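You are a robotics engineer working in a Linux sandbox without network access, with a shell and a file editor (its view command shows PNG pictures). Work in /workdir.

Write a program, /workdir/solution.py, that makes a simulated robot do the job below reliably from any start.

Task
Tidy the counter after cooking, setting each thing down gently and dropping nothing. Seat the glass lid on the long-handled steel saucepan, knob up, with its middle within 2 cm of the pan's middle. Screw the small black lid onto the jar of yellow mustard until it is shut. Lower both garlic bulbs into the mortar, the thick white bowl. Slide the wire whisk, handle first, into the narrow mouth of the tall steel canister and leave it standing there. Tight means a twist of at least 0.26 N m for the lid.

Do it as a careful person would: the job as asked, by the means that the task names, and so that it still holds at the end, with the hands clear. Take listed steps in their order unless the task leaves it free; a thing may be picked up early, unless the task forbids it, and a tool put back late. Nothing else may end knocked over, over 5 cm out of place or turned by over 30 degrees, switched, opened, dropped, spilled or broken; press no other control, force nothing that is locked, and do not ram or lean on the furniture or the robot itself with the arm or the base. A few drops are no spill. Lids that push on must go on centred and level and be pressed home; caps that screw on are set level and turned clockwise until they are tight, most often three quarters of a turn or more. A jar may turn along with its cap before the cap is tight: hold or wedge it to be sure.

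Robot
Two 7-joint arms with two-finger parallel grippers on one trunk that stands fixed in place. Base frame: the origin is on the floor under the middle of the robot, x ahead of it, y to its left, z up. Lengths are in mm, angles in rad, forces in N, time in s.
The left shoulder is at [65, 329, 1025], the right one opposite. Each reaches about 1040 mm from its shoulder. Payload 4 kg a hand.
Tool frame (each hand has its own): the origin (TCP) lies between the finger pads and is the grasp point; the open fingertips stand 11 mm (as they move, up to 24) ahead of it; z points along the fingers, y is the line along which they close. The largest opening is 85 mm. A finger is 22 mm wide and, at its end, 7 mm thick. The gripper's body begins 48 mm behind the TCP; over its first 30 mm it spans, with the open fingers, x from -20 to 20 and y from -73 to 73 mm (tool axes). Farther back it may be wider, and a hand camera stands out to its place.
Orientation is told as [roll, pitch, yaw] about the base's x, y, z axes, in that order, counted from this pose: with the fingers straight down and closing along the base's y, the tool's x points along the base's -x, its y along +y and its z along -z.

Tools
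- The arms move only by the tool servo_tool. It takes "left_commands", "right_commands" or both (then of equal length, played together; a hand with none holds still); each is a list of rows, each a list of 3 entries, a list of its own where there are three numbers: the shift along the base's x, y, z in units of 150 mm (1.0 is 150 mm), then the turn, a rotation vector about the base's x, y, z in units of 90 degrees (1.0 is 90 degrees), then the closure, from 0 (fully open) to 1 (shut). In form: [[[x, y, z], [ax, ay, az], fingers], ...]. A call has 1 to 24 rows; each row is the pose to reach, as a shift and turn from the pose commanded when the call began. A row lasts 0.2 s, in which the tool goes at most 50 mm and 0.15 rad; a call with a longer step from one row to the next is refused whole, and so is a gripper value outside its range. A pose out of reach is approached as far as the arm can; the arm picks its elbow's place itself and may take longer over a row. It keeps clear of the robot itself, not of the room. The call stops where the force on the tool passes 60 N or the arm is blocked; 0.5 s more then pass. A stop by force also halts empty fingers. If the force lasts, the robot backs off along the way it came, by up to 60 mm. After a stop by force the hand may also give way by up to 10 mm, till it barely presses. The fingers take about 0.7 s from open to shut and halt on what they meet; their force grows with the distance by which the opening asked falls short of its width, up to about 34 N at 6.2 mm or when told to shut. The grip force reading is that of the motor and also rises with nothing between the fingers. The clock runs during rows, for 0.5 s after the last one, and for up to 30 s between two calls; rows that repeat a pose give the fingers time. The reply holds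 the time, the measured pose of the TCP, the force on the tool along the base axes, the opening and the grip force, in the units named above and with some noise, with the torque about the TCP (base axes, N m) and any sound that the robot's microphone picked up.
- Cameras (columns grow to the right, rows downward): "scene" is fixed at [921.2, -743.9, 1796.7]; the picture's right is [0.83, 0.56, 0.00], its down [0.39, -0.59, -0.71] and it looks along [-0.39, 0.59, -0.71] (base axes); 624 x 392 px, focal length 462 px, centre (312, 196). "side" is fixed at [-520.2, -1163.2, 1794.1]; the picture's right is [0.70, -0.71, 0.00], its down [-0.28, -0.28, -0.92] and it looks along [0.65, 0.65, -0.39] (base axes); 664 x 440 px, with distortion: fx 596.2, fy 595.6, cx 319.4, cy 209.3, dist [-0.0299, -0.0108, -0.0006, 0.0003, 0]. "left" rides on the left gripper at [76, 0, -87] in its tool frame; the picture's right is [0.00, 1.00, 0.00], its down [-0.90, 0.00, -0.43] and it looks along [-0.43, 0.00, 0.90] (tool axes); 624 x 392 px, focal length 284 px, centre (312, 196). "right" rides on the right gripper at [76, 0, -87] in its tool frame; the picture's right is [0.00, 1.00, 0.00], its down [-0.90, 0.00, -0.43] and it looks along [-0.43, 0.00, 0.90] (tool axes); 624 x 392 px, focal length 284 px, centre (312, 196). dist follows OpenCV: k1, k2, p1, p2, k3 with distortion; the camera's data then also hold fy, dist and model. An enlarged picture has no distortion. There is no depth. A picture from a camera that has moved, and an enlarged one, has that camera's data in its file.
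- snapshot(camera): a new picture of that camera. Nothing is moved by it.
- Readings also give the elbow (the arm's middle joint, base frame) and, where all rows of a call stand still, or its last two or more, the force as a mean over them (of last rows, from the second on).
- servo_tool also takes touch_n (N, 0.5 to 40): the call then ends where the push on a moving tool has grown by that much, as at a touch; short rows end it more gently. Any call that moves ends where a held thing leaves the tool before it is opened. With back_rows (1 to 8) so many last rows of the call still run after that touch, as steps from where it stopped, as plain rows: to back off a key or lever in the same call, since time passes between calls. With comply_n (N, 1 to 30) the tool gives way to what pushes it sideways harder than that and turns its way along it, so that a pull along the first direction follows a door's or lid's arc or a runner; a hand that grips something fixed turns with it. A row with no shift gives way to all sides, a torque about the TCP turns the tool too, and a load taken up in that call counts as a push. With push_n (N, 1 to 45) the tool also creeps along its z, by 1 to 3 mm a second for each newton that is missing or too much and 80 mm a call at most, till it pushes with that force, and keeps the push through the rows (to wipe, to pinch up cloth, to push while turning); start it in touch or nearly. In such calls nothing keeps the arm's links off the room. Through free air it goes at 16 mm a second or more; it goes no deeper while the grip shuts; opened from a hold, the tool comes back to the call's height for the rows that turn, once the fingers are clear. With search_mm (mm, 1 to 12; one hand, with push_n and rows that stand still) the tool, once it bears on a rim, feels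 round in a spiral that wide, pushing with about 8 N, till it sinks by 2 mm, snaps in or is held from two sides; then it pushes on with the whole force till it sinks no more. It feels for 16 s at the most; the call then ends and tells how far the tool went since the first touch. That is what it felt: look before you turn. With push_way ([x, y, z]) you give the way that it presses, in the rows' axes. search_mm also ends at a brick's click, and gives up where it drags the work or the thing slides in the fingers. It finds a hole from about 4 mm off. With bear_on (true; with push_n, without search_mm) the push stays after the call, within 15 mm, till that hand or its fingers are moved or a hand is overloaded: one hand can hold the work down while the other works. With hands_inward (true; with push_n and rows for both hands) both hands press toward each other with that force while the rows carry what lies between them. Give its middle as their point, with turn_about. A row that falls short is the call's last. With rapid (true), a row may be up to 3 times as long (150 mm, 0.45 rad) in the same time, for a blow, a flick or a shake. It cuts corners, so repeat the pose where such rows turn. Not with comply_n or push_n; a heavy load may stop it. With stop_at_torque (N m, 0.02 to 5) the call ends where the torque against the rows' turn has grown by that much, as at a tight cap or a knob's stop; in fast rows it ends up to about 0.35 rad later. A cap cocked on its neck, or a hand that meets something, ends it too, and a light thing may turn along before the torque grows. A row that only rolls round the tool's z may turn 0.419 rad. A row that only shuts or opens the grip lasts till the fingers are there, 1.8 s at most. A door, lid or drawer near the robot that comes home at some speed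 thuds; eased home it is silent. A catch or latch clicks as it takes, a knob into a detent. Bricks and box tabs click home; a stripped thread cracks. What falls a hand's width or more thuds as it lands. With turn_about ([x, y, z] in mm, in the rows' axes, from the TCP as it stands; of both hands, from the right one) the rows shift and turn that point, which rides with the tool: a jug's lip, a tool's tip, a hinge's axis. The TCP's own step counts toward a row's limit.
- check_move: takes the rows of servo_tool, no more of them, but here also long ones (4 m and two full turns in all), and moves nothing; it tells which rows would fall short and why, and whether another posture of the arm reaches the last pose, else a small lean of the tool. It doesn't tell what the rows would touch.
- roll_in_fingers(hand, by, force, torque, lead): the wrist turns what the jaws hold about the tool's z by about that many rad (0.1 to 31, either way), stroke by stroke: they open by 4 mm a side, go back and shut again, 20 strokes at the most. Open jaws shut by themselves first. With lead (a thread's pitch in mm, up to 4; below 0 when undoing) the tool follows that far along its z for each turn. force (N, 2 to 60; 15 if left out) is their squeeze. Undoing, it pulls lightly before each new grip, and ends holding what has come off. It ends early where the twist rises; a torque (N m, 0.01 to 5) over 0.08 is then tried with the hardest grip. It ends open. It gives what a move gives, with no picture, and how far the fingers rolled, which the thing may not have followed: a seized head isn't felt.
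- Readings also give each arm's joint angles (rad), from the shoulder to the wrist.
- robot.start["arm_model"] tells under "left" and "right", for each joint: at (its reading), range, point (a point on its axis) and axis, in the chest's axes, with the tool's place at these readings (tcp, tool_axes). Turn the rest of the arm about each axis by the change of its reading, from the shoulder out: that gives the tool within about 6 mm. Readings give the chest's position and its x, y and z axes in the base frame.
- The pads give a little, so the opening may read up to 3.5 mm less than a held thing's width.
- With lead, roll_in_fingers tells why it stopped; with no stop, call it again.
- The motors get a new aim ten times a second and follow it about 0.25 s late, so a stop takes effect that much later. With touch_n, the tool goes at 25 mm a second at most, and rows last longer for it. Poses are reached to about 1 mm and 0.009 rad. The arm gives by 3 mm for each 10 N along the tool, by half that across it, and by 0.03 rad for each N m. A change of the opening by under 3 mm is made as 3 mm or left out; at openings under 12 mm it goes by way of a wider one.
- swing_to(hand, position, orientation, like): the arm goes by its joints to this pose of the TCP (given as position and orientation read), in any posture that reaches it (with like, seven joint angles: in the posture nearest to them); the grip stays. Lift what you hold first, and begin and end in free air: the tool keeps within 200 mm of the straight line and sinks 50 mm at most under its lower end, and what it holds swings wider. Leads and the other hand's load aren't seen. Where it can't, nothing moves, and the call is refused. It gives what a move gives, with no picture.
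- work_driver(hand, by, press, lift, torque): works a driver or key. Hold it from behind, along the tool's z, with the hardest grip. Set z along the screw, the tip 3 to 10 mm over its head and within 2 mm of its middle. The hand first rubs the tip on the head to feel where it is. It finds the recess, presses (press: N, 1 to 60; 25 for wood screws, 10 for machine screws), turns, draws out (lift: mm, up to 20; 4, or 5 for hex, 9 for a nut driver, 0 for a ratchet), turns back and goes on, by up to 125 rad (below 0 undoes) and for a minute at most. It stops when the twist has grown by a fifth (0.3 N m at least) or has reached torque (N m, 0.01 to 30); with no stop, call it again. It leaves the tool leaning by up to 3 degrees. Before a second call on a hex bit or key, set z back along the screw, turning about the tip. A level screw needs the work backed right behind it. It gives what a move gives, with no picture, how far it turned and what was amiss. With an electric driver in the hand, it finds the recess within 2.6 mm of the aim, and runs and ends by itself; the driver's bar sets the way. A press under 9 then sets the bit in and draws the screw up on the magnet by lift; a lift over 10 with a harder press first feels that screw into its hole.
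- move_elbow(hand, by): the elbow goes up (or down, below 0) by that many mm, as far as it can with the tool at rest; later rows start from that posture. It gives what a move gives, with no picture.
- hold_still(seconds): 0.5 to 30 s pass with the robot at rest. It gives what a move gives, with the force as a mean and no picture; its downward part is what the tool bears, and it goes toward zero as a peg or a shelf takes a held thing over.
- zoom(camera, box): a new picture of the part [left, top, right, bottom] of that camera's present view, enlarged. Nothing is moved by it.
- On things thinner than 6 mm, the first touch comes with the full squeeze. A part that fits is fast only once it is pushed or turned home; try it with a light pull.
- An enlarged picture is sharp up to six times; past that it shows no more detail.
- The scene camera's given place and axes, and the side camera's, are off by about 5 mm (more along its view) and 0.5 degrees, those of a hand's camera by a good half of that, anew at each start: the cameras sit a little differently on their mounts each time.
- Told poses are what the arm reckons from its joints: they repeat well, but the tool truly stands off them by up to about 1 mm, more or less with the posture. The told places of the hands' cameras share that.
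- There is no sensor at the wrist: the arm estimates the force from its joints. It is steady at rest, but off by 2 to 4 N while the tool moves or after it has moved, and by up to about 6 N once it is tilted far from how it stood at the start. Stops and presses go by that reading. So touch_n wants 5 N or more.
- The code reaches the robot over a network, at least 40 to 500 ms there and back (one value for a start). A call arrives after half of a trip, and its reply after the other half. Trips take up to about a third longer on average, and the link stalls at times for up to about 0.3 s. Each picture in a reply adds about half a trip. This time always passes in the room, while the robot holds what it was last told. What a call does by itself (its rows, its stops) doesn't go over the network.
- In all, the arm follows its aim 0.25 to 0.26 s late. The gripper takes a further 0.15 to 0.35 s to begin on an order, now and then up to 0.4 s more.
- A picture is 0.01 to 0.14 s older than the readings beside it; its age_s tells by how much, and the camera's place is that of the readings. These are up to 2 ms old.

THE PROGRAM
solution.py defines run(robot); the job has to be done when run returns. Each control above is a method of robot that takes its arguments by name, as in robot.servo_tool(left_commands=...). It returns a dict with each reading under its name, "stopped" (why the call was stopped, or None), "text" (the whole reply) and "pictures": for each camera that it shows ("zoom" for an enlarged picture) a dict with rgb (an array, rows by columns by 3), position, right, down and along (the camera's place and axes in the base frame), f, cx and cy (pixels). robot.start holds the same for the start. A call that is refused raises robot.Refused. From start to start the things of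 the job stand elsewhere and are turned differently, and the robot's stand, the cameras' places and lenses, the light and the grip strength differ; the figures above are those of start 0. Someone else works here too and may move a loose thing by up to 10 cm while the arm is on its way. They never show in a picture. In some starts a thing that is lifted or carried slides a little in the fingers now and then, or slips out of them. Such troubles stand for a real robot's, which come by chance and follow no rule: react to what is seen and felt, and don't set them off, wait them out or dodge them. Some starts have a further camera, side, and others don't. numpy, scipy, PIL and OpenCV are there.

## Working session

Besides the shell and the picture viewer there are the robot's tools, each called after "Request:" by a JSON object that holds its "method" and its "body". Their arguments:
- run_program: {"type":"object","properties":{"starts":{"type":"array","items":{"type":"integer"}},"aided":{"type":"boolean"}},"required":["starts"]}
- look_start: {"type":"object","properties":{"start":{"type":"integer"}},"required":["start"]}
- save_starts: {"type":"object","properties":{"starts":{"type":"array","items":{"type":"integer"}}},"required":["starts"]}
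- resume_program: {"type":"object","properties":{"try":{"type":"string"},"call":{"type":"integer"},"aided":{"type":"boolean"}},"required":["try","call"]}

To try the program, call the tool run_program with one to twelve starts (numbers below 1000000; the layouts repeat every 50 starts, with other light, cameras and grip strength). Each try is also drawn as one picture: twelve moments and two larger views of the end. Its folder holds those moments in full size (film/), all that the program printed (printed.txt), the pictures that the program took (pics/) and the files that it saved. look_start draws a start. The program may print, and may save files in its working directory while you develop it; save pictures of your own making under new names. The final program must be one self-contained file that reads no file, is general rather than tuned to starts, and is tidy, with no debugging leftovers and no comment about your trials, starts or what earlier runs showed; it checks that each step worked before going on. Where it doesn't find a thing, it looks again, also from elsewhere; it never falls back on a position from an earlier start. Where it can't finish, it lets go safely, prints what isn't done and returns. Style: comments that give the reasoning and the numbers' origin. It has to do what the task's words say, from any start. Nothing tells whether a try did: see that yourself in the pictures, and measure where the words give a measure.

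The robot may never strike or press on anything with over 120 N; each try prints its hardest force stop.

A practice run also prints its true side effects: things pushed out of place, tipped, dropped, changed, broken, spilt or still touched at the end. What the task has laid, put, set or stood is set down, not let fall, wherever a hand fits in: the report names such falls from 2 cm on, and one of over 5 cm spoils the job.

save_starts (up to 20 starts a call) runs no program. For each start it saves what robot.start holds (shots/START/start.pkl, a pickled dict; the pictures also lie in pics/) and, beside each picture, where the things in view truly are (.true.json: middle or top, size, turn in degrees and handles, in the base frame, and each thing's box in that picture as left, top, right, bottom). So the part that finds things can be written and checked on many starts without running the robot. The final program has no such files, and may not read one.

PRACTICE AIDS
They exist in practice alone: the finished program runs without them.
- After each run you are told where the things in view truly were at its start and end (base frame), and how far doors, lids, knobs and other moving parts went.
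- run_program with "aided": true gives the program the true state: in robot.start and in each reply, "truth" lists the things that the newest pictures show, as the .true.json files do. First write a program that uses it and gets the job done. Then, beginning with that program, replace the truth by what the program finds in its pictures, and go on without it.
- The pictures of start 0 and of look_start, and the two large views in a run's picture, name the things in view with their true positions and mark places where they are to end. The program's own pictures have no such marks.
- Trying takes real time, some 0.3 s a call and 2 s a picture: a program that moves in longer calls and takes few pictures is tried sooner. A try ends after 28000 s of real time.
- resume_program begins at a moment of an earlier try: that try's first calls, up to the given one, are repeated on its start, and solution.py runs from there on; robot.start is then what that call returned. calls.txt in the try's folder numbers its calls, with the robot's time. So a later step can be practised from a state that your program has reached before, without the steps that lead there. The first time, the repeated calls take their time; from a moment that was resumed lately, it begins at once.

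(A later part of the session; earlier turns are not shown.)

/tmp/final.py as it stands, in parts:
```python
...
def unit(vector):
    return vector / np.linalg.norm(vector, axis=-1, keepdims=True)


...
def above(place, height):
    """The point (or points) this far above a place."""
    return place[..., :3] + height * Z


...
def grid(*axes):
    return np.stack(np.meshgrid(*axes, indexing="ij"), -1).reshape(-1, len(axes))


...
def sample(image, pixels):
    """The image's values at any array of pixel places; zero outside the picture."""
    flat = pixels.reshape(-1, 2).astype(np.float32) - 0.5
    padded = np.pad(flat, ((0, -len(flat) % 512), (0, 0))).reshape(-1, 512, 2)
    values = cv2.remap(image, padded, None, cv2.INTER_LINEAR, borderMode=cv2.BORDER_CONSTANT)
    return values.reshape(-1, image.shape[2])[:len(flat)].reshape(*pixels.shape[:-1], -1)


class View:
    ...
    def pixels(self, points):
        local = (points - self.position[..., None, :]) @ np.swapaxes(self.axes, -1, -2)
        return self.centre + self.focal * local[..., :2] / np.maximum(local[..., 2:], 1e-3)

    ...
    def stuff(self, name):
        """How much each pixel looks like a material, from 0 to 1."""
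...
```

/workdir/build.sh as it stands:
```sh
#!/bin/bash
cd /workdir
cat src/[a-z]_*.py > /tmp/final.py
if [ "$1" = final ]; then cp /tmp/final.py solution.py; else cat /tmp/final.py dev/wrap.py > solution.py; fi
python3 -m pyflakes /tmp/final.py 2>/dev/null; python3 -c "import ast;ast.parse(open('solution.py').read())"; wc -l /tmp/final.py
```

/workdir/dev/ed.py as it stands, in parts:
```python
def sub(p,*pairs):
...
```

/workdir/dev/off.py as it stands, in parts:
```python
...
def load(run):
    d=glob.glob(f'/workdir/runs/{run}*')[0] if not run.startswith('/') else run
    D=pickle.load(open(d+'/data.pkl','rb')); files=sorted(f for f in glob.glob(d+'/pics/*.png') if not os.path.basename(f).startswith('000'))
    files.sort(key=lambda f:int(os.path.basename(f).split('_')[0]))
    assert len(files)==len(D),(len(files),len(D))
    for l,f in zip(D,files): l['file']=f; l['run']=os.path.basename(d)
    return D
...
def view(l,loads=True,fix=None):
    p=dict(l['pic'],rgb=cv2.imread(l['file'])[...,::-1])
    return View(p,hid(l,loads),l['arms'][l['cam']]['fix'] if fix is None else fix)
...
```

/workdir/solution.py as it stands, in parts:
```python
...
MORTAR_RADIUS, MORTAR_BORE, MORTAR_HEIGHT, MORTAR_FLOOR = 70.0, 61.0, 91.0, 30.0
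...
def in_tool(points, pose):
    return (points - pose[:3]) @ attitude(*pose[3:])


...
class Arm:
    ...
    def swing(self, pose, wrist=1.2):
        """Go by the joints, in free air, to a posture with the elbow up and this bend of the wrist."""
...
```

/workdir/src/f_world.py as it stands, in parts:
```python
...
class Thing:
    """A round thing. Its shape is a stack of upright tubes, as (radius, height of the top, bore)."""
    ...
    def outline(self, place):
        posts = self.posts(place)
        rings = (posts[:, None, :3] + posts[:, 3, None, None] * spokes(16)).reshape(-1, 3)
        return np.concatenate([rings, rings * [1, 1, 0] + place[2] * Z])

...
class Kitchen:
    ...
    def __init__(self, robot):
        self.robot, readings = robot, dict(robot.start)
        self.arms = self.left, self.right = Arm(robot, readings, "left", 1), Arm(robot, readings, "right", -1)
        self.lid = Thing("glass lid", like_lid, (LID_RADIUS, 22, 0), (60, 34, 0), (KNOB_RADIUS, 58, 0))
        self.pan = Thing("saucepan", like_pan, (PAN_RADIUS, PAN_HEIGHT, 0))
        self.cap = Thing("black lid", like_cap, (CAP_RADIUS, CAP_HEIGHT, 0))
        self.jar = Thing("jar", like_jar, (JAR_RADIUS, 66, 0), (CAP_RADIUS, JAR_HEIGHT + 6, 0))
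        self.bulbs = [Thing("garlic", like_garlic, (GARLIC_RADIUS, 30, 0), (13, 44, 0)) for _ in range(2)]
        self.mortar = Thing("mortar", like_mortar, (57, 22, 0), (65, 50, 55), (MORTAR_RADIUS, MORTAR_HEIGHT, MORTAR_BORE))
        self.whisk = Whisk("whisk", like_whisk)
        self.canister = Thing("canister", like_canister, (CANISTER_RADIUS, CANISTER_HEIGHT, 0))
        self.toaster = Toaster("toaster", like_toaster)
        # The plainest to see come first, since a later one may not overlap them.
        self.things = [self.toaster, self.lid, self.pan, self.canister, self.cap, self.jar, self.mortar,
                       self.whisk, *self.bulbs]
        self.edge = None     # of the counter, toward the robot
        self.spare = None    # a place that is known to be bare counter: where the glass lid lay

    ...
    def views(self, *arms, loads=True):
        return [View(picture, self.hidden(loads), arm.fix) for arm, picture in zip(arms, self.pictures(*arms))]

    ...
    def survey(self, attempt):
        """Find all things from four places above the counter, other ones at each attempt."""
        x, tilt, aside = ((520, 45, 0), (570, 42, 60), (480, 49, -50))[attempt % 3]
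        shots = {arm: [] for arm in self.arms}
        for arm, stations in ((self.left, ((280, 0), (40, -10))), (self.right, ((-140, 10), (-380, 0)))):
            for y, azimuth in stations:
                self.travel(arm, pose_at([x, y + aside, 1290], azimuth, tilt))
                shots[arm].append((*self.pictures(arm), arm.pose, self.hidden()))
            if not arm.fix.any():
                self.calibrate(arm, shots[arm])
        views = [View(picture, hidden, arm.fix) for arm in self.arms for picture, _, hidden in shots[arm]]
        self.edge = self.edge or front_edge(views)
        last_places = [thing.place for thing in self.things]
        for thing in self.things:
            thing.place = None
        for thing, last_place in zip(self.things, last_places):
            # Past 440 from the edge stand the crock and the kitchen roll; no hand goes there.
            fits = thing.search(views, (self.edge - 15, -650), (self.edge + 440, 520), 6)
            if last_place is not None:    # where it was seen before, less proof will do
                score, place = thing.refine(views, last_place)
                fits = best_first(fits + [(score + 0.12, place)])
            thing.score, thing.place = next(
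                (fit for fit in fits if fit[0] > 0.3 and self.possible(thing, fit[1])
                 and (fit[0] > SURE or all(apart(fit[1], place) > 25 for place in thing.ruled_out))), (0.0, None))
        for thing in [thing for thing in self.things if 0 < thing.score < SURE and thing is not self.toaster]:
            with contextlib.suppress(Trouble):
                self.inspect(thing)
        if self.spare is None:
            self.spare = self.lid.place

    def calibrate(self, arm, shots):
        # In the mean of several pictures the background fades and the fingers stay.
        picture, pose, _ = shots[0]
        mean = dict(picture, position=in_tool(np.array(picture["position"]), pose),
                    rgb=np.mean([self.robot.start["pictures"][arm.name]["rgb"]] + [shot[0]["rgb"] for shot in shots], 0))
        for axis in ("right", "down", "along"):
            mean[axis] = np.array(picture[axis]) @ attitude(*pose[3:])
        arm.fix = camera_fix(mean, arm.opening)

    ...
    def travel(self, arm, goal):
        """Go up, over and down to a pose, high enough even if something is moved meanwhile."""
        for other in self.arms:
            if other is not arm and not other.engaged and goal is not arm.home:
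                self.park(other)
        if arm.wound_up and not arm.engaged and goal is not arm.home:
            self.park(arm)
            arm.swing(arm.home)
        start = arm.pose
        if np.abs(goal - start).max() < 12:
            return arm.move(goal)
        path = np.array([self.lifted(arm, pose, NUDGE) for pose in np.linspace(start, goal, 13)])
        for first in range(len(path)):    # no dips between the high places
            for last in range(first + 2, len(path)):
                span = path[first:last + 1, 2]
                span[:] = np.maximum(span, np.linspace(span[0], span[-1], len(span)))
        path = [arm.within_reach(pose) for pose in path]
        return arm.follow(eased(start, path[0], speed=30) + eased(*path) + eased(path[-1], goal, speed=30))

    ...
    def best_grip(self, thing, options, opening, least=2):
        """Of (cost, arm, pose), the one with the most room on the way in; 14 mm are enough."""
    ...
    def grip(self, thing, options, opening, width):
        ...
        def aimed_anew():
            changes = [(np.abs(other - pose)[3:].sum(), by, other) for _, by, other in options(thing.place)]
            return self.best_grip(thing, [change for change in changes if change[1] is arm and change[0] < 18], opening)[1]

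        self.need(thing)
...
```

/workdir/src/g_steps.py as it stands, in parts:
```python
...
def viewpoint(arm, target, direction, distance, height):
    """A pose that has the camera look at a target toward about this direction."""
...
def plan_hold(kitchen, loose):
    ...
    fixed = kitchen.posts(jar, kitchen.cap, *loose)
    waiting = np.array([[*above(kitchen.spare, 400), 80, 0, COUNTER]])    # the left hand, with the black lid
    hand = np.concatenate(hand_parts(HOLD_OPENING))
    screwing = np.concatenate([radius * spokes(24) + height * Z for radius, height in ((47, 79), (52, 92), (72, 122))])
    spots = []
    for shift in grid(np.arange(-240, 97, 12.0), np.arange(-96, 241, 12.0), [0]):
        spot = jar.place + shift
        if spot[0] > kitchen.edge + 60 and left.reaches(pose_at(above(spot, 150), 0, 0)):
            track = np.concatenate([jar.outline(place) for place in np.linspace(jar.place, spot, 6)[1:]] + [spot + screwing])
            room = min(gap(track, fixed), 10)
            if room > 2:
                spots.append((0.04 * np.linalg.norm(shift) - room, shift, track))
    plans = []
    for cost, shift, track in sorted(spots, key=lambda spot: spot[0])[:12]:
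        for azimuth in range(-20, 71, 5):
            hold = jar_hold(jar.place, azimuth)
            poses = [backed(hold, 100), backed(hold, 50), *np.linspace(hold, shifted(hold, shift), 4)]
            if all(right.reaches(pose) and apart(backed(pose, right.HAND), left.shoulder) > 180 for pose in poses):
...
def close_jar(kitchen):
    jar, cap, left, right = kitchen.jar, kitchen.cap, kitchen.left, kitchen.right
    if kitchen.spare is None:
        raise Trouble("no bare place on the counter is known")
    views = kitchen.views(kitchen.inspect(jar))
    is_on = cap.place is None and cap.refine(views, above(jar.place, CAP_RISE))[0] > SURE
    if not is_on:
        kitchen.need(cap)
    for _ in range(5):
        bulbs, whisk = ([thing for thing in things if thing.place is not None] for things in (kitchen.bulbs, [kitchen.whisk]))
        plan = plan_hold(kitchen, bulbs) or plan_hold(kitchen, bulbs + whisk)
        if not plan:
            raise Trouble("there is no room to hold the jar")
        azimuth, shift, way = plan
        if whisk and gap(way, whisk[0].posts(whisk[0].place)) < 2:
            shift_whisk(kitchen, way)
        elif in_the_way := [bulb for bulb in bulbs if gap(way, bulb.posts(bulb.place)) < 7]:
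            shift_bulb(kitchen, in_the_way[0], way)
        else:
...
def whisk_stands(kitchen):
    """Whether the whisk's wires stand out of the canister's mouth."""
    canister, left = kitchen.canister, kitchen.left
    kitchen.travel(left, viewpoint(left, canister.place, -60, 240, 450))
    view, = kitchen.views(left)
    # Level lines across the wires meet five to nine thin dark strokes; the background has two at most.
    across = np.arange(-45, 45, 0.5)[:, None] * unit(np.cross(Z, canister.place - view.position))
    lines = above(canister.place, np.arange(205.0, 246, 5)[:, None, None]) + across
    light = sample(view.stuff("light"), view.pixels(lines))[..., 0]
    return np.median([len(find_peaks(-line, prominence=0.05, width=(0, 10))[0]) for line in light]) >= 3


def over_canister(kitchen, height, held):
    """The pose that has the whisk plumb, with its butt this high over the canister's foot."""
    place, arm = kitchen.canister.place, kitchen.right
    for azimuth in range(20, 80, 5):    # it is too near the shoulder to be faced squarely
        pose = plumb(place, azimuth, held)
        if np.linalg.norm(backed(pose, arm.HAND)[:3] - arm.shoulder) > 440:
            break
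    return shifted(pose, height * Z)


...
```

View /tmp/m1.png

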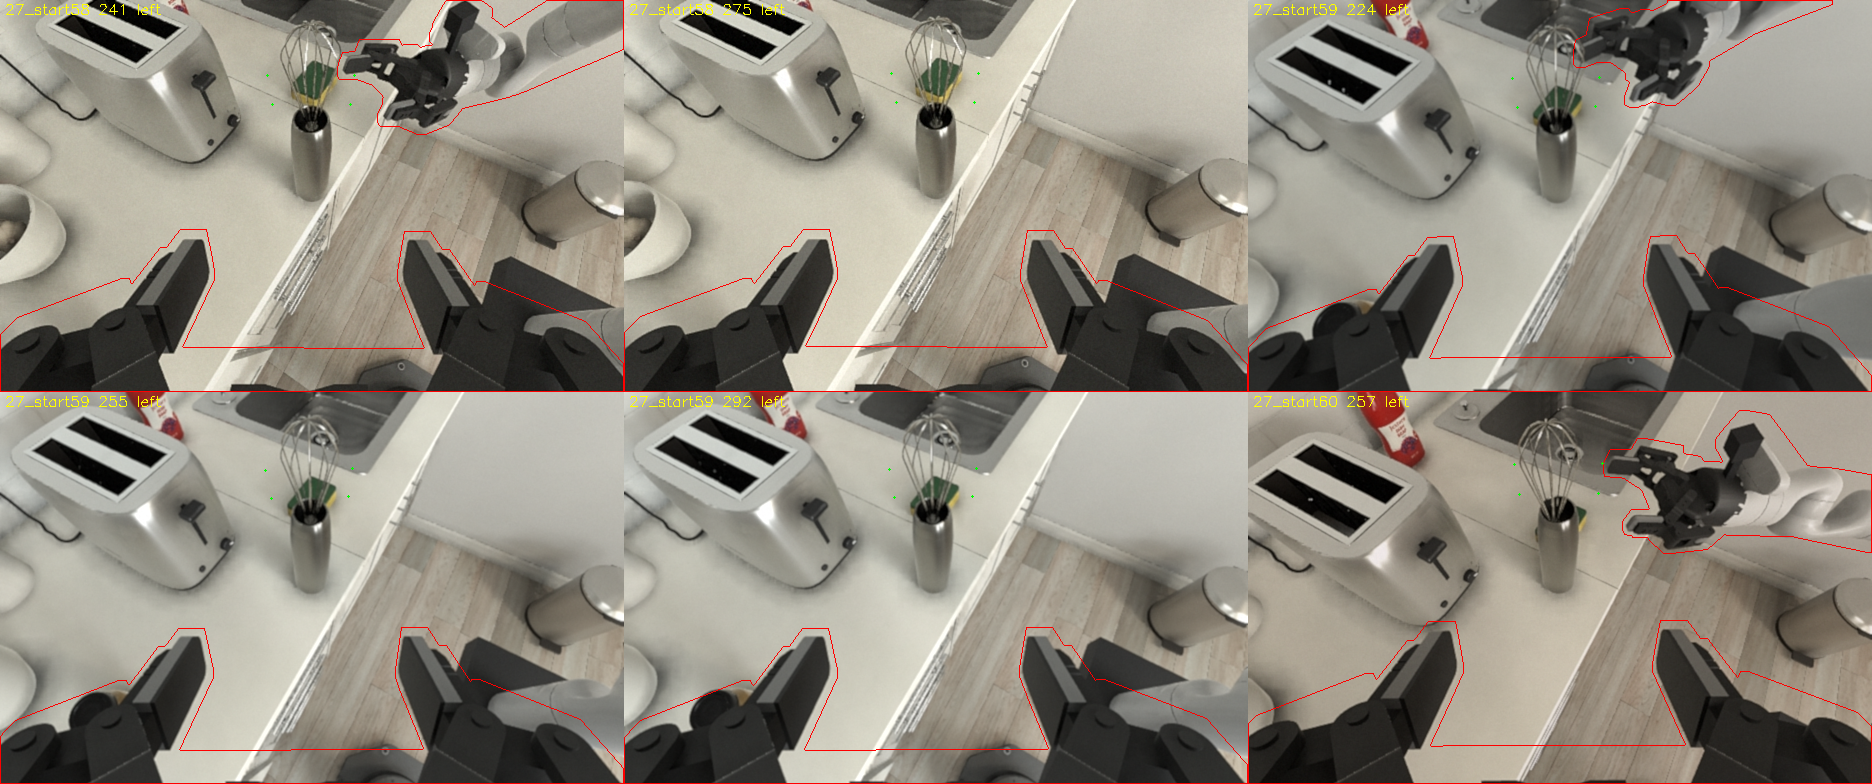

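```bash
cd /workdir && cat > /tmp/ws.py <<'E'
import sys; sys.path.insert(0,'/workdir/dev')
from off import *
pos=[];neg=[]
def cnt(v,c):
    across = np.arange(-40, 40, 0.5)[:, None] * unit(np.cross(Z, c - v.position))
    lines = above(c, np.arange(205.0, 276, 5)[:, None, None]) + across
    light = sample(v.stuff("light"), v.pixels(lines))[..., 0]
    return [len(find_peaks(-line, prominence=0.05, width=(0, 10))[0]) for line in light]
for d in sorted(glob.glob('/workdir/runs/02[2-7]_start*')):
    try: D=load(d)
    except Exception as e: continue
    for l in D:
        if 'whisk_stands' not in l['where']: continue
        v=view(l); c=[p for k,p in l['places'].items() if k.startswith('canister')][0]
        w=[x for x in l['truth'] if x['name']=='whisk']
        k=cnt(v,c)
        print(l['run'],l['n'],k,np.median(k),w and w[0]['centre'][2])
        for s in grid([-130,-90,90,130],[-60,0,60],[0]):
            p=above(c+s,240)
            if abs(v.pixels(p[None])[0,0]-v.pixels(above(c,240)[None])[0,0])>70: neg.append(np.median(cnt(v,c+s)))
print(np.bincount(np.array(neg,int)))
E
python3 /tmp/ws.py
```

```text
022_start11 279 [3, 4, 6, 6, 6, 6, 7, 7, 6, 7, 6, 6, 6, 10, 3] 6.0 1066.0
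022_start12 205 [4, 5, 6, 6, 7, 8, 8, 8, 7, 6, 5, 4, 2, 4, 2] 6.0 1066.0
022_start13 351 [4, 2, 2, 4, 7, 6, 5, 4, 7, 7, 4, 4, 5, 3, 2] 4.0 1066.0
022_start14 972 [5, 5, 5, 6, 6, 7, 7, 9, 8, 8, 6, 6, 6, 7, 8] 6.0 1066.0
022_start15 210 [7, 8, 6, 7, 5, 5, 5, 5, 8, 7, 5, 6, 7, 5, 7] 6.0 1066.0
022_start16 346 [7, 8, 10, 10, 11, 9, 9, 7, 11, 5, 6, 5, 6, 8, 5] 8.0 1066.0
022_start17 233 [4, 4, 6, 6, 7, 8, 6, 6, 9, 7, 7, 7, 3, 2, 3] 6.0 1066.0
022_start19 427 [5, 4, 5, 6, 6, 6, 7, 6, 7, 7, 6, 7, 4, 6, 5] 6.0 1066.0
024_start10 261 [0, 0, 0, 0, 0, 0, 1, 0, 1, 0, 0, 0, 2, 0, 0] 0.0 17.0
024_start10 288 [0, 0, 0, 1, 0, 0, 0, 1, 1, 0, 1, 0, 2, 1, 1] 0.0 17.0
024_start10 363 [0, 0, 0, 0, 0, 0, 1, 0, 1, 0, 1, 0, 2, 0, 1] 0.0 17.0
024_start13 259 [5, 4, 3, 3, 4, 7, 7, 6, 6, 8, 6, 3, 4, 4, 3] 4.0 1066.0
024_start14 452 [6, 4, 5, 5, 4, 5, 6, 7, 7, 7, 8, 7, 5, 6, 10] 6.0 1066.0
024_start16 240 [8, 10, 11, 11, 12, 11, 10, 10, 12, 9, 9, 5, 5, 8, 6] 10.0 1066.0
024_start19 212 [5, 6, 6, 6, 6, 6, 7, 8, 8, 7, 6, 6, 3, 1, 7] 6.0 1066.0
026_start10 253 [5, 5, 5, 6, 5, 5, 5, 5, 4, 5, 5, 3, 5, 3, 2] 5.0 1066.0
026_start14 244 [3, 4, 5, 3, 3, 5, 6, 8, 7, 7, 8, 9, 5, 6, 9] 6.0 1066.0
026_start18 530 [2, 3, 3, 3, 2, 2, 4, 6, 6, 6, 4, 6, 6, 5, 3] 4.0 1066.0
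026_start50 226 [5, 6, 6, 6, 6, 6, 7, 7, 7, 7, 7, 8, 9, 6, 2] 6.0 1066.0
026_start51 226 [4, 3, 4, 6, 6, 6, 6, 6, 6, 7, 7, 5, 11, 8, 5] 6.0 1066.0
026_start52 229 [8, 7, 5, 4, 4, 3, 5, 5, 5, 6, 8, 8, 5, 4, 6] 5.0 1066.0
026_start53 235 [3, 3, 3, 3, 4, 7, 7, 8, 7, 7, 6, 4, 4, 5, 3] 4.0 1066.0
026_start54 263 [5, 4, 4, 4, 6, 6, 6, 6, 6, 6, 6, 5, 5, 5, 5] 5.0 1066.0
026_start55 349 [3, 3, 4, 4, 7, 5, 6, 7, 7, 6, 4, 3, 3, 5, 3] 4.0 1066.0
026_start56 233 [6, 6, 8, 8, 8, 7, 7, 7, 7, 3, 5, 5, 3, 2, 1] 6.0 1066.0
027_start57 235 [4, 5, 5, 5, 6, 6, 6, 8, 7, 8, 7, 7, 6, 5, 5] 6.0 1066.0
027_start58 241 [3, 2, 1, 2, 4, 3, 2, 1, 3, 5, 5, 5, 7, 7, 7] 3.0 1066.0
027_start58 275 [3, 3, 5, 3, 3, 4, 2, 1, 2, 3, 5, 6, 7, 8, 8] 3.0 1066.0
027_start59 224 [0, 1, 1, 1, 2, 5, 5, 6, 5, 7, 6, 6, 4, 2, 2] 4.0 1066.0
027_start59 255 [0, 1, 1, 1, 2, 4, 6, 7, 6, 7, 7, 6, 4, 2, 2] 4.0 1066.0
027_start59 292 [3, 2, 2, 1, 4, 4, 5, 6, 7, 8, 7, 6, 5, 4, 2] 4.0 1066.0
027_start60 257 [7, 7, 7, 7, 5, 7, 7, 7, 5, 4, 5, 3, 2, 3, 6] 6.0 1066.0
027_start61 216 [7, 6, 8, 8, 8, 8, 8, 6, 6, 6, 7, 9, 7, 8, 4] 7.0 1066.0
027_start62 220 [5, 6, 6, 7, 7, 7, 7, 6, 9, 11, 8, 8, 6, 9, 3] 7.0 1066.0
027_start63 229 [4, 5, 2, 4, 2, 1, 5, 5, 7, 8, 8, 5, 5, 3, 3] 5.0 1066.0
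027_start64 247 [4, 3, 2, 3, 5, 6, 7, 10, 9, 7, 9, 10, 8, 6, 5] 6.0 1066.0
027_start65 277 [5, 3, 4, 4, 4, 3, 3, 5, 5, 3, 4, 6, 6, 5, 7] 4.0 1066.0
027_start66 242 [8, 6, 8, 9, 12, 10, 11, 9, 11, 9, 8, 4, 3, 6, 5] 8.0 1066.0
027_start67 278 [5, 6, 7, 7, 7, 8, 7, 8, 7, 7, 6, 4, 5, 5, 4] 7.0 1066.0
027_start68 260 [5, 4, 4, 5, 5, 6, 8, 8, 8, 9, 7, 6, 8, 7, 5] 6.0 1066.0
[180 133  11  10   5   2   1]
```

```bash
cd /workdir && ls runs/027_start58 && cat runs/027_start58/printed.txt; for d in runs/02[67]_start*; do echo "== $d $(grep ' inside' $d/log.txt | tail -1 | cut -c1-200)"; grep 'lower_bulb>feel' $d/log.txt | cut -c1-150; done
```

```text
calls.txt
data.pkl
film
film.png
log.txt
pics
printed.txt
solution.py
Trying again: the whisk is not seen in the canister.
All done.
== runs/026_start10    inside ['[28 -11 0]', '[-22 16 0]'] [[954.0, -9.0, 967.0], [898.0, 20.0, 961.0]] [[927.0, 4.0, 960.0]]
166 t375 L servo stow_garlic>lower_bulb>feel>creep [941.4 -1.0 998.4 -20.9 49.9 0.1] w46.5 F[0 1 -0] q[0.4 1.2 0.1 0.3 -0.1 0.8 0.0]   ('[3 1 12]', 20
192 t418 L servo stow_garlic>lower_bulb>feel>creep [913.4 10.0 998.6 -20.6 44.8 0.1] w46.5 F[1 -0 -0] q[0.4 1.1 0.1 0.4 -0.1 0.8 0.0]   ('[9 4 54]', 0
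== runs/026_start14    inside ['[30 19 0]', '[-12 -5 0]'] [[869.0, -61.0, 967.0], [910.0, -39.0, 967.0]] [[881.0, -54.0, 960.0]]
156 t341 R servo stow_garlic>lower_bulb>feel>creep [901.0 -45.9 992.4 18.5 39.9 -0.1] w46.4 F[-2 0 -3] q[0.3 1.1 -0.0 0.4 0.0 0.9 -0.0]   ('[-1 -1 11]
183 t388 R servo stow_garlic>lower_bulb>feel>creep [867.7 -64.2 997.4 18.1 35.1 -0.1] w48.1 F[-0 0 0] q[0.3 1.0 -0.0 0.5 0.0 1.0 -0.0]   ('[0 -1 12]',
== runs/026_start18    inside ['[25 -12 0]', '[-23 5 0]'] [[719.0, -2.0, 967.0], [767.0, -19.0, 967.0]] [[743.0, -8.0, 960.0]]
157 t347 L servo stow_garlic>lower_bulb>feel>creep [761.9 -17.2 987.2 -26.4 24.8 -0.0] w46.5 F[-1 -0 1] q[0.4 0.9 -0.1 0.7 0.1 1.1 -0.0]   ('[2 -1 11]
189 t412 L servo stow_garlic>lower_bulb>feel>creep [718.7 2.9 994.6 -26.7 19.9 0.0] w47.2 F[-0 0 1] q[0.4 0.9 -0.2 0.8 0.2 1.2 -0.1]   ('[1 -1 13]', 9
== runs/026_start50    inside ['[-7 -10 0]', '[27 11 0]'] [[849.0, -52.0, 972.0], [886.0, -26.0, 967.0]] [[860.0, -37.0, 960.0]]
151 t334 R servo stow_garlic>lower_bulb>feel>creep [877.6 -32.3 993.2 20.0 39.8 0.0] w47.3 F[-1 0 2] q[0.3 1.0 -0.1 0.6 0.1 0.8 -0.0]   ('[1 0 10]', 1
177 t376 R servo stow_garlic>lower_bulb>feel>creep [844.2 -43.7 998.0 19.9 34.9 -0.1] w45.5 F[-0 0 2] q[0.3 1.0 -0.1 0.7 0.1 0.9 -0.0]   ('[1 0 13]', 
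== runs/026_start51    inside ['[36 -10 0]', '[-23 6 0]'] [[885.0, 38.0, 964.0], [952.0, 19.0, 968.0]] [[920.0, 27.0, 960.0]]
141 t328 L servo stow_garlic>lower_bulb>feel>creep [934.1 21.3 998.3 -19.5 50.0 0.1] w46.8 F[-0 -2 0] q[0.4 1.1 0.1 0.5 -0.1 0.6 0.0]   ('[3 0 12]', 1
167 t373 L servo stow_garlic>lower_bulb>feel>creep [905.9 34.0 999.2 -19.1 44.8 -0.2] w45.6 F[-0 -2 1] q[0.4 1.0 0.1 0.6 -0.1 0.7 0.0]   ('[3 -1 15]',
== runs/026_start52    inside ['[38 5 0]', '[-6 -12 0]'] [[830.0, -38.0, 967.0], [788.0, -56.0, 967.0]] [[799.0, -46.0, 960.0]]
152 t365 R servo stow_garlic>lower_bulb>feel>creep [821.0 -39.2 988.3 20.7 30.2 0.1] w48.4 F[-0 -2 1] q[0.3 1.0 -0.1 0.6 0.1 1.0 -0.0]   ('[-0 -2 13]'
178 t413 R servo stow_garlic>lower_bulb>feel>creep [783.7 -55.9 990.3 21.0 24.9 0.0] w46.9 F[-1 -3 0] q[0.3 0.9 -0.1 0.7 0.1 1.1 -0.0]   ('[35 -0 42]'
== runs/026_start53    inside ['[-11 -5 0]', '[28 10 0]'] [[838.0, 7.0, 972.0], [881.0, 26.0, 967.0]] [[854.0, 13.0, 960.0]]
145 t340 R servo stow_garlic>lower_bulb>feel>creep [870.7 18.9 994.5 23.4 40.1 0.2] w47.6 F[3 1 -2] q[0.3 1.1 -0.4 0.5 0.4 0.9 -0.1]   ('[2 -0 12]', 1
178 t407 R servo stow_garlic>lower_bulb>feel>creep [838.3 5.2 996.0 23.5 34.9 -0.1] w47.6 F[2 2 -1] q[0.3 1.0 -0.5 0.5 0.5 1.0 -0.1]   ('[2 0 12]', 4)
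== runs/026_start54    inside ['[-7 2 0]', '[26 -11 0]'] [[872.0, 43.0, 967.0], [831.0, 61.0, 971.0]] [[846.0, 54.0, 960.0]]
184 t383 L servo stow_garlic>lower_bulb>feel>creep [864.6 49.1 990.7 -19.0 34.9 0.0] w46.0 F[0 2 0] q[0.4 1.0 0.1 0.5 -0.1 1.0 0.0]   ('[4 0 11]', 5) 
211 t426 L servo stow_garlic>lower_bulb>feel>creep [831.4 58.9 1002.7 -19.0 30.5 -0.3] w46.7 F[-2 0 3] q[0.4 1.0 0.1 0.6 -0.1 1.1 0.0]   ('[19 1 53]',
== runs/026_start55    inside ['[35 -8 0]', '[-7 11 0]'] [[772.0, 26.0, 971.0], [816.0, 6.0, 967.0]] [[786.0, 16.0, 960.0]]
269 t663 L servo stow_garlic>lower_bulb>feel>creep [806.2 7.1 988.2 -23.1 29.8 0.1] w46.8 F[-1 1 -0] q[0.4 1.0 0.1 0.6 -0.1 1.0 0.0]   ('[2 -1 12]', 3
296 t717 L servo stow_garlic>lower_bulb>feel>creep [770.8 24.2 990.9 -23.4 24.9 0.1] w46.3 F[-2 2 -1] q[0.4 0.9 0.1 0.7 -0.1 1.1 0.0]   ('[1 0 10]', 9
== runs/026_start56    inside ['[29 10 0]', '[-21 -19 0]'] [[942.0, -32.0, 967.0], [885.0, -63.0, 961.0]] [[914.0, -42.0, 960.0]]
158 t354 R servo stow_garlic>lower_bulb>feel>creep [925.5 -39.8 996.6 18.2 44.8 0.2] w46.1 F[-1 1 -3] q[0.3 1.1 -0.1 0.4 0.1 0.8 -0.0]   ('[1 0 12]', 
184 t397 R servo stow_garlic>lower_bulb>feel>creep [901.2 -47.6 1001.0 18.6 40.4 -0.2] w46.8 F[-2 1 -2] q[0.3 1.1 -0.0 0.4 0.1 0.9 -0.0]   ('[11 -3 54
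== runs/027_start57    inside ['[35 -8 0]', '[-2 9 0]'] [[914.0, 70.0, 971.0], [955.0, 51.0, 969.0]] [[922.0, 58.0, 960.0]]
155 t343 L servo stow_garlic>lower_bulb>feel>creep [940.6 51.5 997.9 -17.6 49.6 -0.2] w47.1 F[-3 2 -2] q[0.3 1.1 0.1 0.5 -0.1 0.6 0.0]   ('[3 0 12]', 
182 t388 L servo stow_garlic>lower_bulb>feel>creep [907.8 65.1 999.2 -17.4 44.8 0.1] w46.4 F[-1 2 -3] q[0.3 1.0 0.1 0.6 -0.1 0.7 0.0]   ('[2 -1 12]', 
== runs/027_start58    inside ['[-1 -5 0]', '[33 9 0]'] [[904.0, 6.0, 972.0], [947.0, 19.0, 967.0]] [[914.0, 13.0, 960.0]]
158 t377 R servo stow_garlic>lower_bulb>feel>creep [929.0 17.7 996.9 21.7 50.0 -0.1] w47.7 F[-1 6 -0] q[0.4 1.1 0.2 0.4 -0.2 0.7 0.1]   ('[1 1 11]', 2
188 t439 L servo stow_garlic>lower_bulb>feel>creep [901.4 16.9 1000.0 -20.5 45.1 0.0] w46.1 F[0 -1 3] q[0.4 1.0 0.0 0.6 -0.1 0.7 0.0]   ('[3 2 14]', 1
== runs/027_start59    inside ['[29 -11 0]', '[-14 6 0]'] [[802.0, 90.0, 967.0], [848.0, 73.0, 967.0]] [[816.0, 82.0, 960.0]]
141 t358 L servo stow_garlic>lower_bulb>feel>creep [836.6 75.6 989.6 -18.3 30.1 0.0] w46.4 F[-2 -1 2] q[0.3 1.0 0.1 0.6 -0.1 1.0 0.0]   ('[3 -0 13]', 
167 t408 L servo stow_garlic>lower_bulb>feel>creep [800.8 89.6 992.3 -18.0 25.0 -0.3] w46.8 F[-1 1 2] q[0.3 0.9 0.1 0.7 -0.1 1.1 0.0]   ('[1 -0 12]', 
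== runs/027_start60    inside ['[26 -16 0]', '[-13 19 0]'] [[952.0, -11.0, 967.0], [906.0, 26.0, 961.0]] [[927.0, 4.0, 960.0]]
179 t449 L servo stow_garlic>lower_bulb>feel>creep [939.7 -1.1 998.7 -20.6 49.8 0.1] w46.4 F[-2 2 2] q[0.4 1.2 0.1 0.3 -0.1 0.7 0.0]   ('[2 1 13]', 20
205 t500 L servo stow_garlic>lower_bulb>feel>creep [914.3 9.6 1000.2 -20.6 44.9 0.1] w46.4 F[-2 3 2] q[0.4 1.1 0.0 0.4 -0.1 0.8 0.0]   ('[7 6 54]', 0)
== runs/027_start61    inside ['[-16 -3 0]', '[29 13 0]'] [[863.0, 8.0, 967.0], [819.0, -8.0, 970.0]] [[834.0, -2.0, 960.0]]
141 t334 R servo stow_garlic>lower_bulb>feel>creep [852.0 3.8 991.5 22.7 34.8 -0.2] w47.9 F[1 -0 1] q[0.4 1.1 -0.1 0.4 0.1 1.0 -0.0]   ('[2 1 12]', 6)
167 t381 R servo stow_garlic>lower_bulb>feel>creep [819.2 -9.2 995.5 23.0 30.0 -0.3] w46.9 F[-0 -1 3] q[0.4 1.0 -0.1 0.5 0.1 1.1 -0.0]   ('[25 0 47]',
== runs/027_start62    inside ['[-3 8 0]', '[30 -12 0]'] [[896.0, 2.0, 967.0], [856.0, 26.0, 971.0]] [[868.0, 14.0, 960.0]]
141 t312 L servo stow_garlic>lower_bulb>feel>creep [886.4 8.2 994.2 -20.9 39.9 0.1] w46.4 F[1 0 -3] q[0.4 1.1 0.1 0.4 -0.2 0.9 0.0]   ('[2 1 11]', 10)
167 t353 L servo stow_garlic>lower_bulb>feel>creep [853.8 21.3 995.8 -21.0 34.7 -0.1] w46.0 F[-1 1 0] q[0.4 1.0 0.1 0.5 -0.1 1.0 0.0]   ('[22 3 50]', 
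== runs/027_start63    inside ['[28 11 0]', '[-15 -11 0]'] [[831.0, 1.0, 967.0], [789.0, -20.0, 967.0]] [[804.0, -9.0, 960.0]]
149 t352 R servo stow_garlic>lower_bulb>feel>creep [822.5 -2.3 989.2 23.3 30.0 0.4] w46.0 F[0 3 3] q[0.4 1.0 -0.1 0.5 0.1 1.1 -0.0]   ('[2 0 13]', 2) 
175 t399 R servo stow_garlic>lower_bulb>feel>creep [785.2 -16.4 994.9 23.6 25.1 -0.1] w47.2 F[1 2 3] q[0.4 1.0 -0.1 0.6 0.1 1.2 -0.0]   ('[32 2 46]', 
== runs/027_start64    inside ['[-11 0 0]', '[30 10 0]'] [[910.0, -46.0, 967.0], [863.0, -56.0, 970.0]] [[881.0, -54.0, 960.0]]
168 t399 R servo stow_garlic>lower_bulb>feel>creep [893.3 -49.4 993.6 18.9 39.9 0.2] w48.0 F[0 1 2] q[0.3 1.1 -0.1 0.5 0.1 0.9 -0.0]   ('[3 1 13]', 10
194 t445 R servo stow_garlic>lower_bulb>feel>creep [860.0 -60.6 995.0 19.0 35.1 0.0] w46.5 F[0 -2 0] q[0.3 1.0 -0.1 0.6 0.0 0.9 -0.0]   ('[26 2 52]', 
== runs/027_start65    inside ['[32 -14 0]', '[-12 4 0]'] [[842.0, 25.0, 969.0], [886.0, 4.0, 967.0]] [[854.0, 15.0, 960.0]]
153 t355 L servo stow_garlic>lower_bulb>feel>creep [872.2 8.0 993.0 -21.5 40.0 0.1] w46.8 F[-2 1 0] q[0.4 1.0 0.1 0.6 -0.1 0.8 0.0]   ('[3 0 13]', 7) 
179 t402 L servo stow_garlic>lower_bulb>feel>creep [839.0 22.3 994.2 -21.9 35.0 0.2] w46.8 F[-0 0 1] q[0.4 1.0 0.1 0.7 -0.1 0.9 0.0]   ('[2 -1 12]', 5
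== runs/027_start66    inside ['[-9 0 0]', '[31 -18 0]'] [[850.0, 21.0, 967.0], [807.0, 37.0, 967.0]] [[821.0, 34.0, 960.0]]
163 t428 L servo stow_garlic>lower_bulb>feel>creep [841.6 26.3 991.4 -21.1 35.0 0.2] w46.4 F[-1 1 0] q[0.4 1.0 0.2 0.7 -0.2 0.9 0.1]   ('[3 1 14]', 5)
189 t482 L servo stow_garlic>lower_bulb>feel>creep [806.4 41.0 990.5 -21.1 24.9 0.1] w47.2 F[-0 2 0] q[0.4 1.0 0.2 0.5 -0.2 1.2 0.0]   ('[34 3 41]', 0
== runs/027_start67    inside ['[-6 2 0]', '[29 -16 0]'] [[925.0, 53.0, 967.0], [884.0, 74.0, 972.0]] [[896.0, 68.0, 960.0]]
199 t492 L servo stow_garlic>lower_bulb>feel>creep [914.3 62.4 995.6 -17.5 44.9 0.0] w46.4 F[0 -1 1] q[0.3 1.0 0.0 0.6 -0.1 0.7 0.0]   ('[2 -1 12]', 1
225 t541 L servo stow_garlic>lower_bulb>feel>creep [883.8 72.3 999.8 -17.4 40.0 0.1] w46.8 F[-0 1 2] q[0.3 1.0 0.0 0.7 -0.0 0.8 0.0]   ('[13 6 54]', 0
== runs/027_start68    inside ['[20 -11 0]', '[-25 12 0]'] [[765.0, -20.0, 967.0], [719.0, 4.0, 967.0]] [[743.0, -8.0, 960.0]]
143 t329 L servo stow_garlic>lower_bulb>feel>creep [763.4 -16.8 986.3 -26.2 25.0 0.1] w48.3 F[1 -1 -0] q[0.4 0.9 -0.1 0.7 0.1 1.1 -0.0]   ('[2 0 11]',
174 t391 L servo stow_garlic>lower_bulb>feel>creep [719.9 3.6 995.7 -26.6 20.1 -0.2] w47.1 F[0 1 -2] q[0.4 0.9 -0.2 0.8 0.2 1.2 -0.1]   ('[38 1 44]', 
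```

```bash
cd /workdir && cat > /tmp/e.py <<'E'
import sys; sys.path.insert(0,'/workdir/dev')
from ed import sub
sub('src/g_steps.py',
(('''    kitchen.travel(left, viewpoint(left, canister.place, -60, 240, 450))
    view, = kitchen.views(left)''','''def over_canister('''),
'''    for direction in (-60, -38, -82):    # they are lost against something dark, such as the sponge
        kitchen.travel(left, viewpoint(left, canister.place, direction, 240, 450))
        view, = kitchen.views(left)
        # Level lines across the wires meet four to ten thin dark strokes, and across the counter two at most.
        across = np.arange(-40, 40, 0.5)[:, None] * unit(np.cross(Z, canister.place - view.position))
        lines = above(canister.place, np.arange(205.0, 276, 5)[:, None, None]) + across
        light = sample(view.stuff("light"), view.pixels(lines))[..., 0]
        if np.median([len(find_peaks(-line, prominence=0.05, width=(0, 10))[0]) for line in light]) >= 3:
            return True
    return False


'''))
E
cat dev/ed.py; python3 /tmp/e.py; grep -n -A20 "^def whisk_stands" src/g_steps.py; ./build.sh final; awk 'length>120{print FILENAME": "FNR": "length}' src/*.py
```

```text
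def sub(p,*pairs):
    p='/workdir/'+p; s=open(p).read()
    for a,b in pairs:
        if isinstance(a,tuple):
            i=s.index(a[0]); j=s.index(a[1],i) if a[1] else len(s); s=s[:i]+b+s[j:]
        else:
            assert a in s,a
            s=s.replace(a,b)
    open(p,'w').write(s)
374:def whisk_stands(kitchen):
375-    """Whether the whisk's wires stand out of the canister's mouth."""
376-    canister, left = kitchen.canister, kitchen.left
377-    for direction in (-60, -38, -82):    # they are lost against something dark, such as the sponge
378-        kitchen.travel(left, viewpoint(left, canister.place, direction, 240, 450))
379-        view, = kitchen.views(left)
380-        # Level lines across the wires meet four to ten thin dark strokes, and across the counter two at most.
381-        across = np.arange(-40, 40, 0.5)[:, None] * unit(np.cross(Z, canister.place - view.position))
382-        lines = above(canister.place, np.arange(205.0, 276, 5)[:, None, None]) + across
383-        light = sample(view.stuff("light"), view.pixels(lines))[..., 0]
384-        if np.median([len(find_peaks(-line, prominence=0.05, width=(0, 10))[0]) for line in light]) >= 3:
385-            return True
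386-    return False
387-
388-
389-def over_canister(kitchen, height, held):
390-    """The pose that has the whisk plumb, with its butt this high over the canister's foot."""
391-    place, arm = kitchen.canister.place, kitchen.right
392-    for azimuth in range(20, 80, 5):    # it is too near the shoulder to be faced squarely
393-        pose = plumb(place, azimuth, held)
394-        if np.linalg.norm(backed(pose, arm.HAND)[:3] - arm.shoulder) > 440:
1531 /tmp/final.py
src/f_world.py: 120: 122
src/f_world.py: 223: 121
src/f_world.py: 310: 123
src/g_steps.py: 104: 125
src/g_steps.py: 194: 126
```

```bash
cd /workdir && cat > /tmp/e.py <<'E'
import sys; sys.path.insert(0,'/workdir/dev')
from ed import sub
sub('src/f_world.py',
('''        self.mortar = Thing("mortar", like_mortar, (57, 22, 0), (65, 50, 55), (MORTAR_RADIUS, MORTAR_HEIGHT, MORTAR_BORE))
''','''        self.mortar = Thing("mortar", like_mortar, (57, 22, 0), (65, 50, 55),
                            (MORTAR_RADIUS, MORTAR_HEIGHT, MORTAR_BORE))
'''),
('''        picture, pose, _ = shots[0]
        mean = dict(picture, position=in_tool(np.array(picture["position"]), pose),
                    rgb=np.mean([self.robot.start["pictures"][arm.name]["rgb"]] + [shot[0]["rgb"] for shot in shots], 0))
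''','''        picture, pose, _ = shots[0]
        pictures = [self.robot.start["pictures"][arm.name]] + [shot[0] for shot in shots]
        mean = dict(picture, position=in_tool(np.array(picture["position"]), pose),
                    rgb=np.mean([one["rgb"] for one in pictures], 0))
'''),
('''            return self.best_grip(thing, [change for change in changes if change[1] is arm and change[0] < 18], opening)[1]
''','''            slight = [(change, by, other) for change, by, other in changes if by is arm and change < 18]
            return self.best_grip(thing, slight, opening)[1]
'''))
sub('src/g_steps.py',
('''            track = np.concatenate([jar.outline(place) for place in np.linspace(jar.place, spot, 6)[1:]] + [spot + screwing])
''','''            track = np.concatenate([spot + screwing, *map(jar.outline, np.linspace(jar.place, spot, 6)[1:])])
'''),
('''        bulbs, whisk = ([thing for thing in things if thing.place is not None] for things in (kitchen.bulbs, [kitchen.whisk]))
''','''        bulbs = [bulb for bulb in kitchen.bulbs if bulb.place is not None]
        whisk = [] if kitchen.whisk.place is None else [kitchen.whisk]
'''),
('''        arm.swing(arm.home)
    fresh = False
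''','''        with contextlib.suppress(Trouble):
            arm.swing(arm.home)
    fresh = False
'''))
E
python3 /tmp/e.py; ./build.sh final; awk 'length>120{print FILENAME": "FNR": "length}' src/*.py
python3 - <<'E'
import re,ast
s=open('/workdir/solution.py').read()
t=ast.parse(s)
names=set()
for n in ast.walk(t):
    if isinstance(n,(ast.FunctionDef,ast.ClassDef)): names.add(n.name)
    if isinstance(n,ast.Name) and isinstance(n.ctx,ast.Store) and n.id.isupper(): names.add(n.id)
    if isinstance(n,ast.Attribute) and isinstance(n.ctx,ast.Store): names.add(n.attr)
for n in sorted(names):
    c=len(re.findall(r'\b'+n+r'\b',s))
    if c<2: print('unused',n)
E
grep -n -i -E "trial|start|earlier|run |tried|debug|truth" solution.py | grep "#\|\"\"\"" 
```

```text
1536 /tmp/final.py
unused run
525:    """Rows (mm each at the most) along a line of poses that start and end softly."""
1265:        # That and the earlier look from above are each good to about 1.
1344:            twist(-1, 4, 0.8)    # tight too early: it may be cocked, so it starts afresh
1515:    for arm in kitchen.arms:    # the starting posture is close to a joint's limit
```

```bash
cd /workdir && cat dev/mock.py | head -80
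```

```text
import sys,glob,traceback,io,contextlib as _c
exec(''.join(open(f).read() for f in sorted(glob.glob('/workdir/src/[a-z]_*.py'))))
from scipy.spatial import cKDTree
class Bot:
    class Refused(Exception): pass
    def __init__(s):
        s.start={}
        for n,y in (('left',335),('right',-335)):
            s.start.update({n+'_position':[374,y,1129],n+'_orientation':[0,0,0],n+'_gripper_width':85,n+'_joint angles':[0,0,0,1.5,0,1.2,0],n+'_elbow':[100,y,1400]})
def put(arm,pose):
    arm.readings[arm.name+'_position']=list(pose[:3]); arm.readings[arm.name+'_orientation']=list(Rotation.from_matrix(attitude(*pose[3:])@FINGERS_DOWN).as_euler('xyz'))
S={}
def note(k,v,w):
    if v<S['min'].get(k,(1e9,))[0]: S['min'][k]=(round(float(v),1),w)
def where(): return '>'.join([f.name for f in traceback.extract_stack() if f.name not in ('where','play','follow','move','<module>','run','feel','trial','_w')][-3:])
def play(self,poses,**g):
    K=S['K']; w=where(); prev=self.pose; hand=np.concatenate(hand_parts(self.opening))[::2]
    other=[a for a in K.arms if a is not self][0]; tree=cKDTree(np.concatenate([in_room(p,other.pose) for p in hand_parts(other.opening)]))
    posts=K.posts(*[t for t in K.things if t is S.get('target') or (t is K.jar and 'close_jar' in ' '.join(f.name for f in traceback.extract_stack()) and K.right.engaged and K.right.opening<70)])
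    for p in poses:
        assert np.linalg.norm((p-prev)[:3])<50 and Rotation.from_matrix(attitude(*p[3:])@attitude(*prev[3:]).T).magnitude()<0.15,('step',w,p,prev)
        d=np.linalg.norm(backed(p,self.HAND)[:3]-self.shoulder); note('reach',735-d,w); note('near',d-250,w)
        pts=in_room(hand,p); note('gap',gap(pts,posts),w); o=pts[pts[:,0]>K.edge-5]
        if len(o): note('counter',o[:,2].min()-COUNTER,w)
        note('cabinet',np.maximum(K.edge+335-pts[:,0],1400-pts[:,2]).min(),w)
        note('hands',tree.query(pts[::2])[0].min(),w); prev=p
    put(self,poses[-1]); self.readings[self.name+'_gripper_width']=S['width'][self.name] if self.closure==1 else 85*(1-self.closure)
Arm.play=play
def feel(self,goal,expected,step=2.0):
    w=where()
    if 'grip' not in w: goal=shifted(goal,(12 if 'set_down' in w else 8 if 'seat_cap' in w else 4 if 'lower_bulb' in w else 19 if 'goes_in' in w and expected else 0)*Z)
    if 'seat_cap' in w: S['probe']=S.get('probe',0)+1; self.move(goal); return 8+6.5*(S['probe']%2)
    self.move(goal); return 12. if 'set_down' in w else 0.
Arm.feel=feel
def swing(self,pose,wrist=1.2): put(self,pose); self.readings[self.name+'_joint angles']=[0,0,0,1.5,0,wrist,0]
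Arm.swing=swing
def call(self,control,**k):
    if control=='roll_in_fingers':
        S['roll']+=1.2; return {'fingers rolled':1.2,'stopped':'twist' if S['roll']>4 else None}
    return {}
Arm.call=call
Kitchen.views=lambda self,*a,**k:[]
Kitchen.has_moved=lambda self,thing,arm,**k:False
Kitchen.weigh_up=lambda *a:None
Thing.refine=lambda self,v,g:(1.0,g)
climb=lambda s,g,*a:(np.array(g),1.0)
g0=Kitchen.grip
def _w(self,thing,options,opening,width):
    S['width']={a.name:width if a.closure<1 else S['width'][a.name] for a in self.arms}; S['target']=thing
    try: return g0(self,thing,options,opening,width)
    finally: S['target']=None
Kitchen.grip=_w
def bulbs_inside(K): K.inspect(K.mortar); return list(S['inside'])
r0=release_pose
def release_pose(K,arm,middle,inside):
    p=r0(K,arm,middle,inside); S['last']=in_room(middle,p)-above(K.mortar.place,49); return p
l0=lower_bulb
def lower_bulb(K,b,inside): l0(K,b,inside); S['inside'].append(S['last']*[1,1,0]); note('fall',-S['last'][2],'')
s0=shift_whisk
def shift_whisk(K,way):
    p=K.whisk.place; s0(K,way); S['out'].append(f'whisk shifted {(K.whisk.place-p).round()} way {len(way)}')
h0=plan_hold
def plan_hold(K,l):
    r=h0(K,l)
    if r and len(sys.argv)==2: print('   hold',K.jar.place,r[:2],backed(jar_hold(K.jar.place,r[0]),409.5)[:3].round())
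    return r
whisk_slide=lambda *a:0
def whisk_stands(K): K.travel(K.left,viewpoint(K.left,K.canister.place,-60,240,450)); return True
def trial(seed):
    rng=np.random.default_rng(seed); K=Kitchen(Bot()); S.update(K=K,min={},inside=[],roll=0,width=dict(left=0,right=0))
    sh=np.array([rng.choice([-50,0,50]),rng.choice([0,50,100]),COUNTER]); K.edge=490+sh[0]
    for t,p in ((K.lid,[590,260]),(K.pan,[770,170]),(K.cap,[550,60]),(K.toaster,[865,-360])): t.place=sh+[*p,0]
    K.whisk.place=np.array([*(sh+[700,-173,0]),1.5]); K.spare=K.lid.place
    def free(t,p,g):
        own,o=t.posts(p),K.posts(t); return (np.hypot(own[:,None,0]-o[:,0],own[:,None,1]-o[:,1])-own[:,None,3]-o[:,3]).min()>g and p[0]>K.edge+own[0,3]+5
    for t,lo,hi in ((K.mortar,[770,-62],[885,-14]),(K.jar,[540,-110],[750,95]),(K.canister,[520,-480],[670,-260]),(K.bulbs[0],[520,-290],[720,125]),(K.bulbs[1],[520,-120],[720,60])):
        while True:
            p=sh+[*rng.uniform(lo,hi),0]
            if free(t,p,15): t.place=p; break
    moved=''
```

```bash
cd /workdir && OMP_NUM_THREADS=1 timeout 500 python3 dev/mock.py 0 6 | cut -c1-250; cp solution.py old/final_a.py
```

```text
(no output)
```

```bash
cd /workdir && sed -n 80,120p dev/mock.py
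```

```text
    moved=''
    if seed%2:
        t=[K.mortar,K.jar,K.canister,K.bulbs[0],K.whisk,K.cap,K.lid,K.pan][rng.integers(8)]
        for _ in range(50):
            p=t.place.copy(); p[:3]+=rng.uniform(50,100)*heading(rng.uniform(0,360))
            if free(t,p,8): t.place=p; moved=t.name; break
        K.spare=K.lid.place
    lay=' '.join(f'{t.name[:3]}{t.place[:2].round().astype(int).tolist()}' for t in K.things[1:])
    for a in K.arms: a.swing(a.home)
    out=S['out']=[]
    for step,_ in STEPS:
        try: step(K)
        except Trouble as e:
            out.append(f"{step.__name__}: {e} {[f.name for f in traceback.extract_tb(e.__traceback__)][2:5]}")
            for a in K.arms: K.let_go(a)
    for a in K.arms: K.let_go(a)
    lim=dict(reach=-3,near=5,gap=1,counter=0.5,cabinet=20,hands=6,fall=-35)
    out+=[f'{k} {v}' for k,v in S['min'].items() if v[0]<lim[k]]
    if out: print(seed,moved,lay,'\n     ','\n      '.join(out),flush=True)
if __name__=='__main__':
    for seed in (range(int(sys.argv[1]),int(sys.argv[2])) if len(sys.argv)==3 else map(int,sys.argv[1].split(','))): trial(seed)
```

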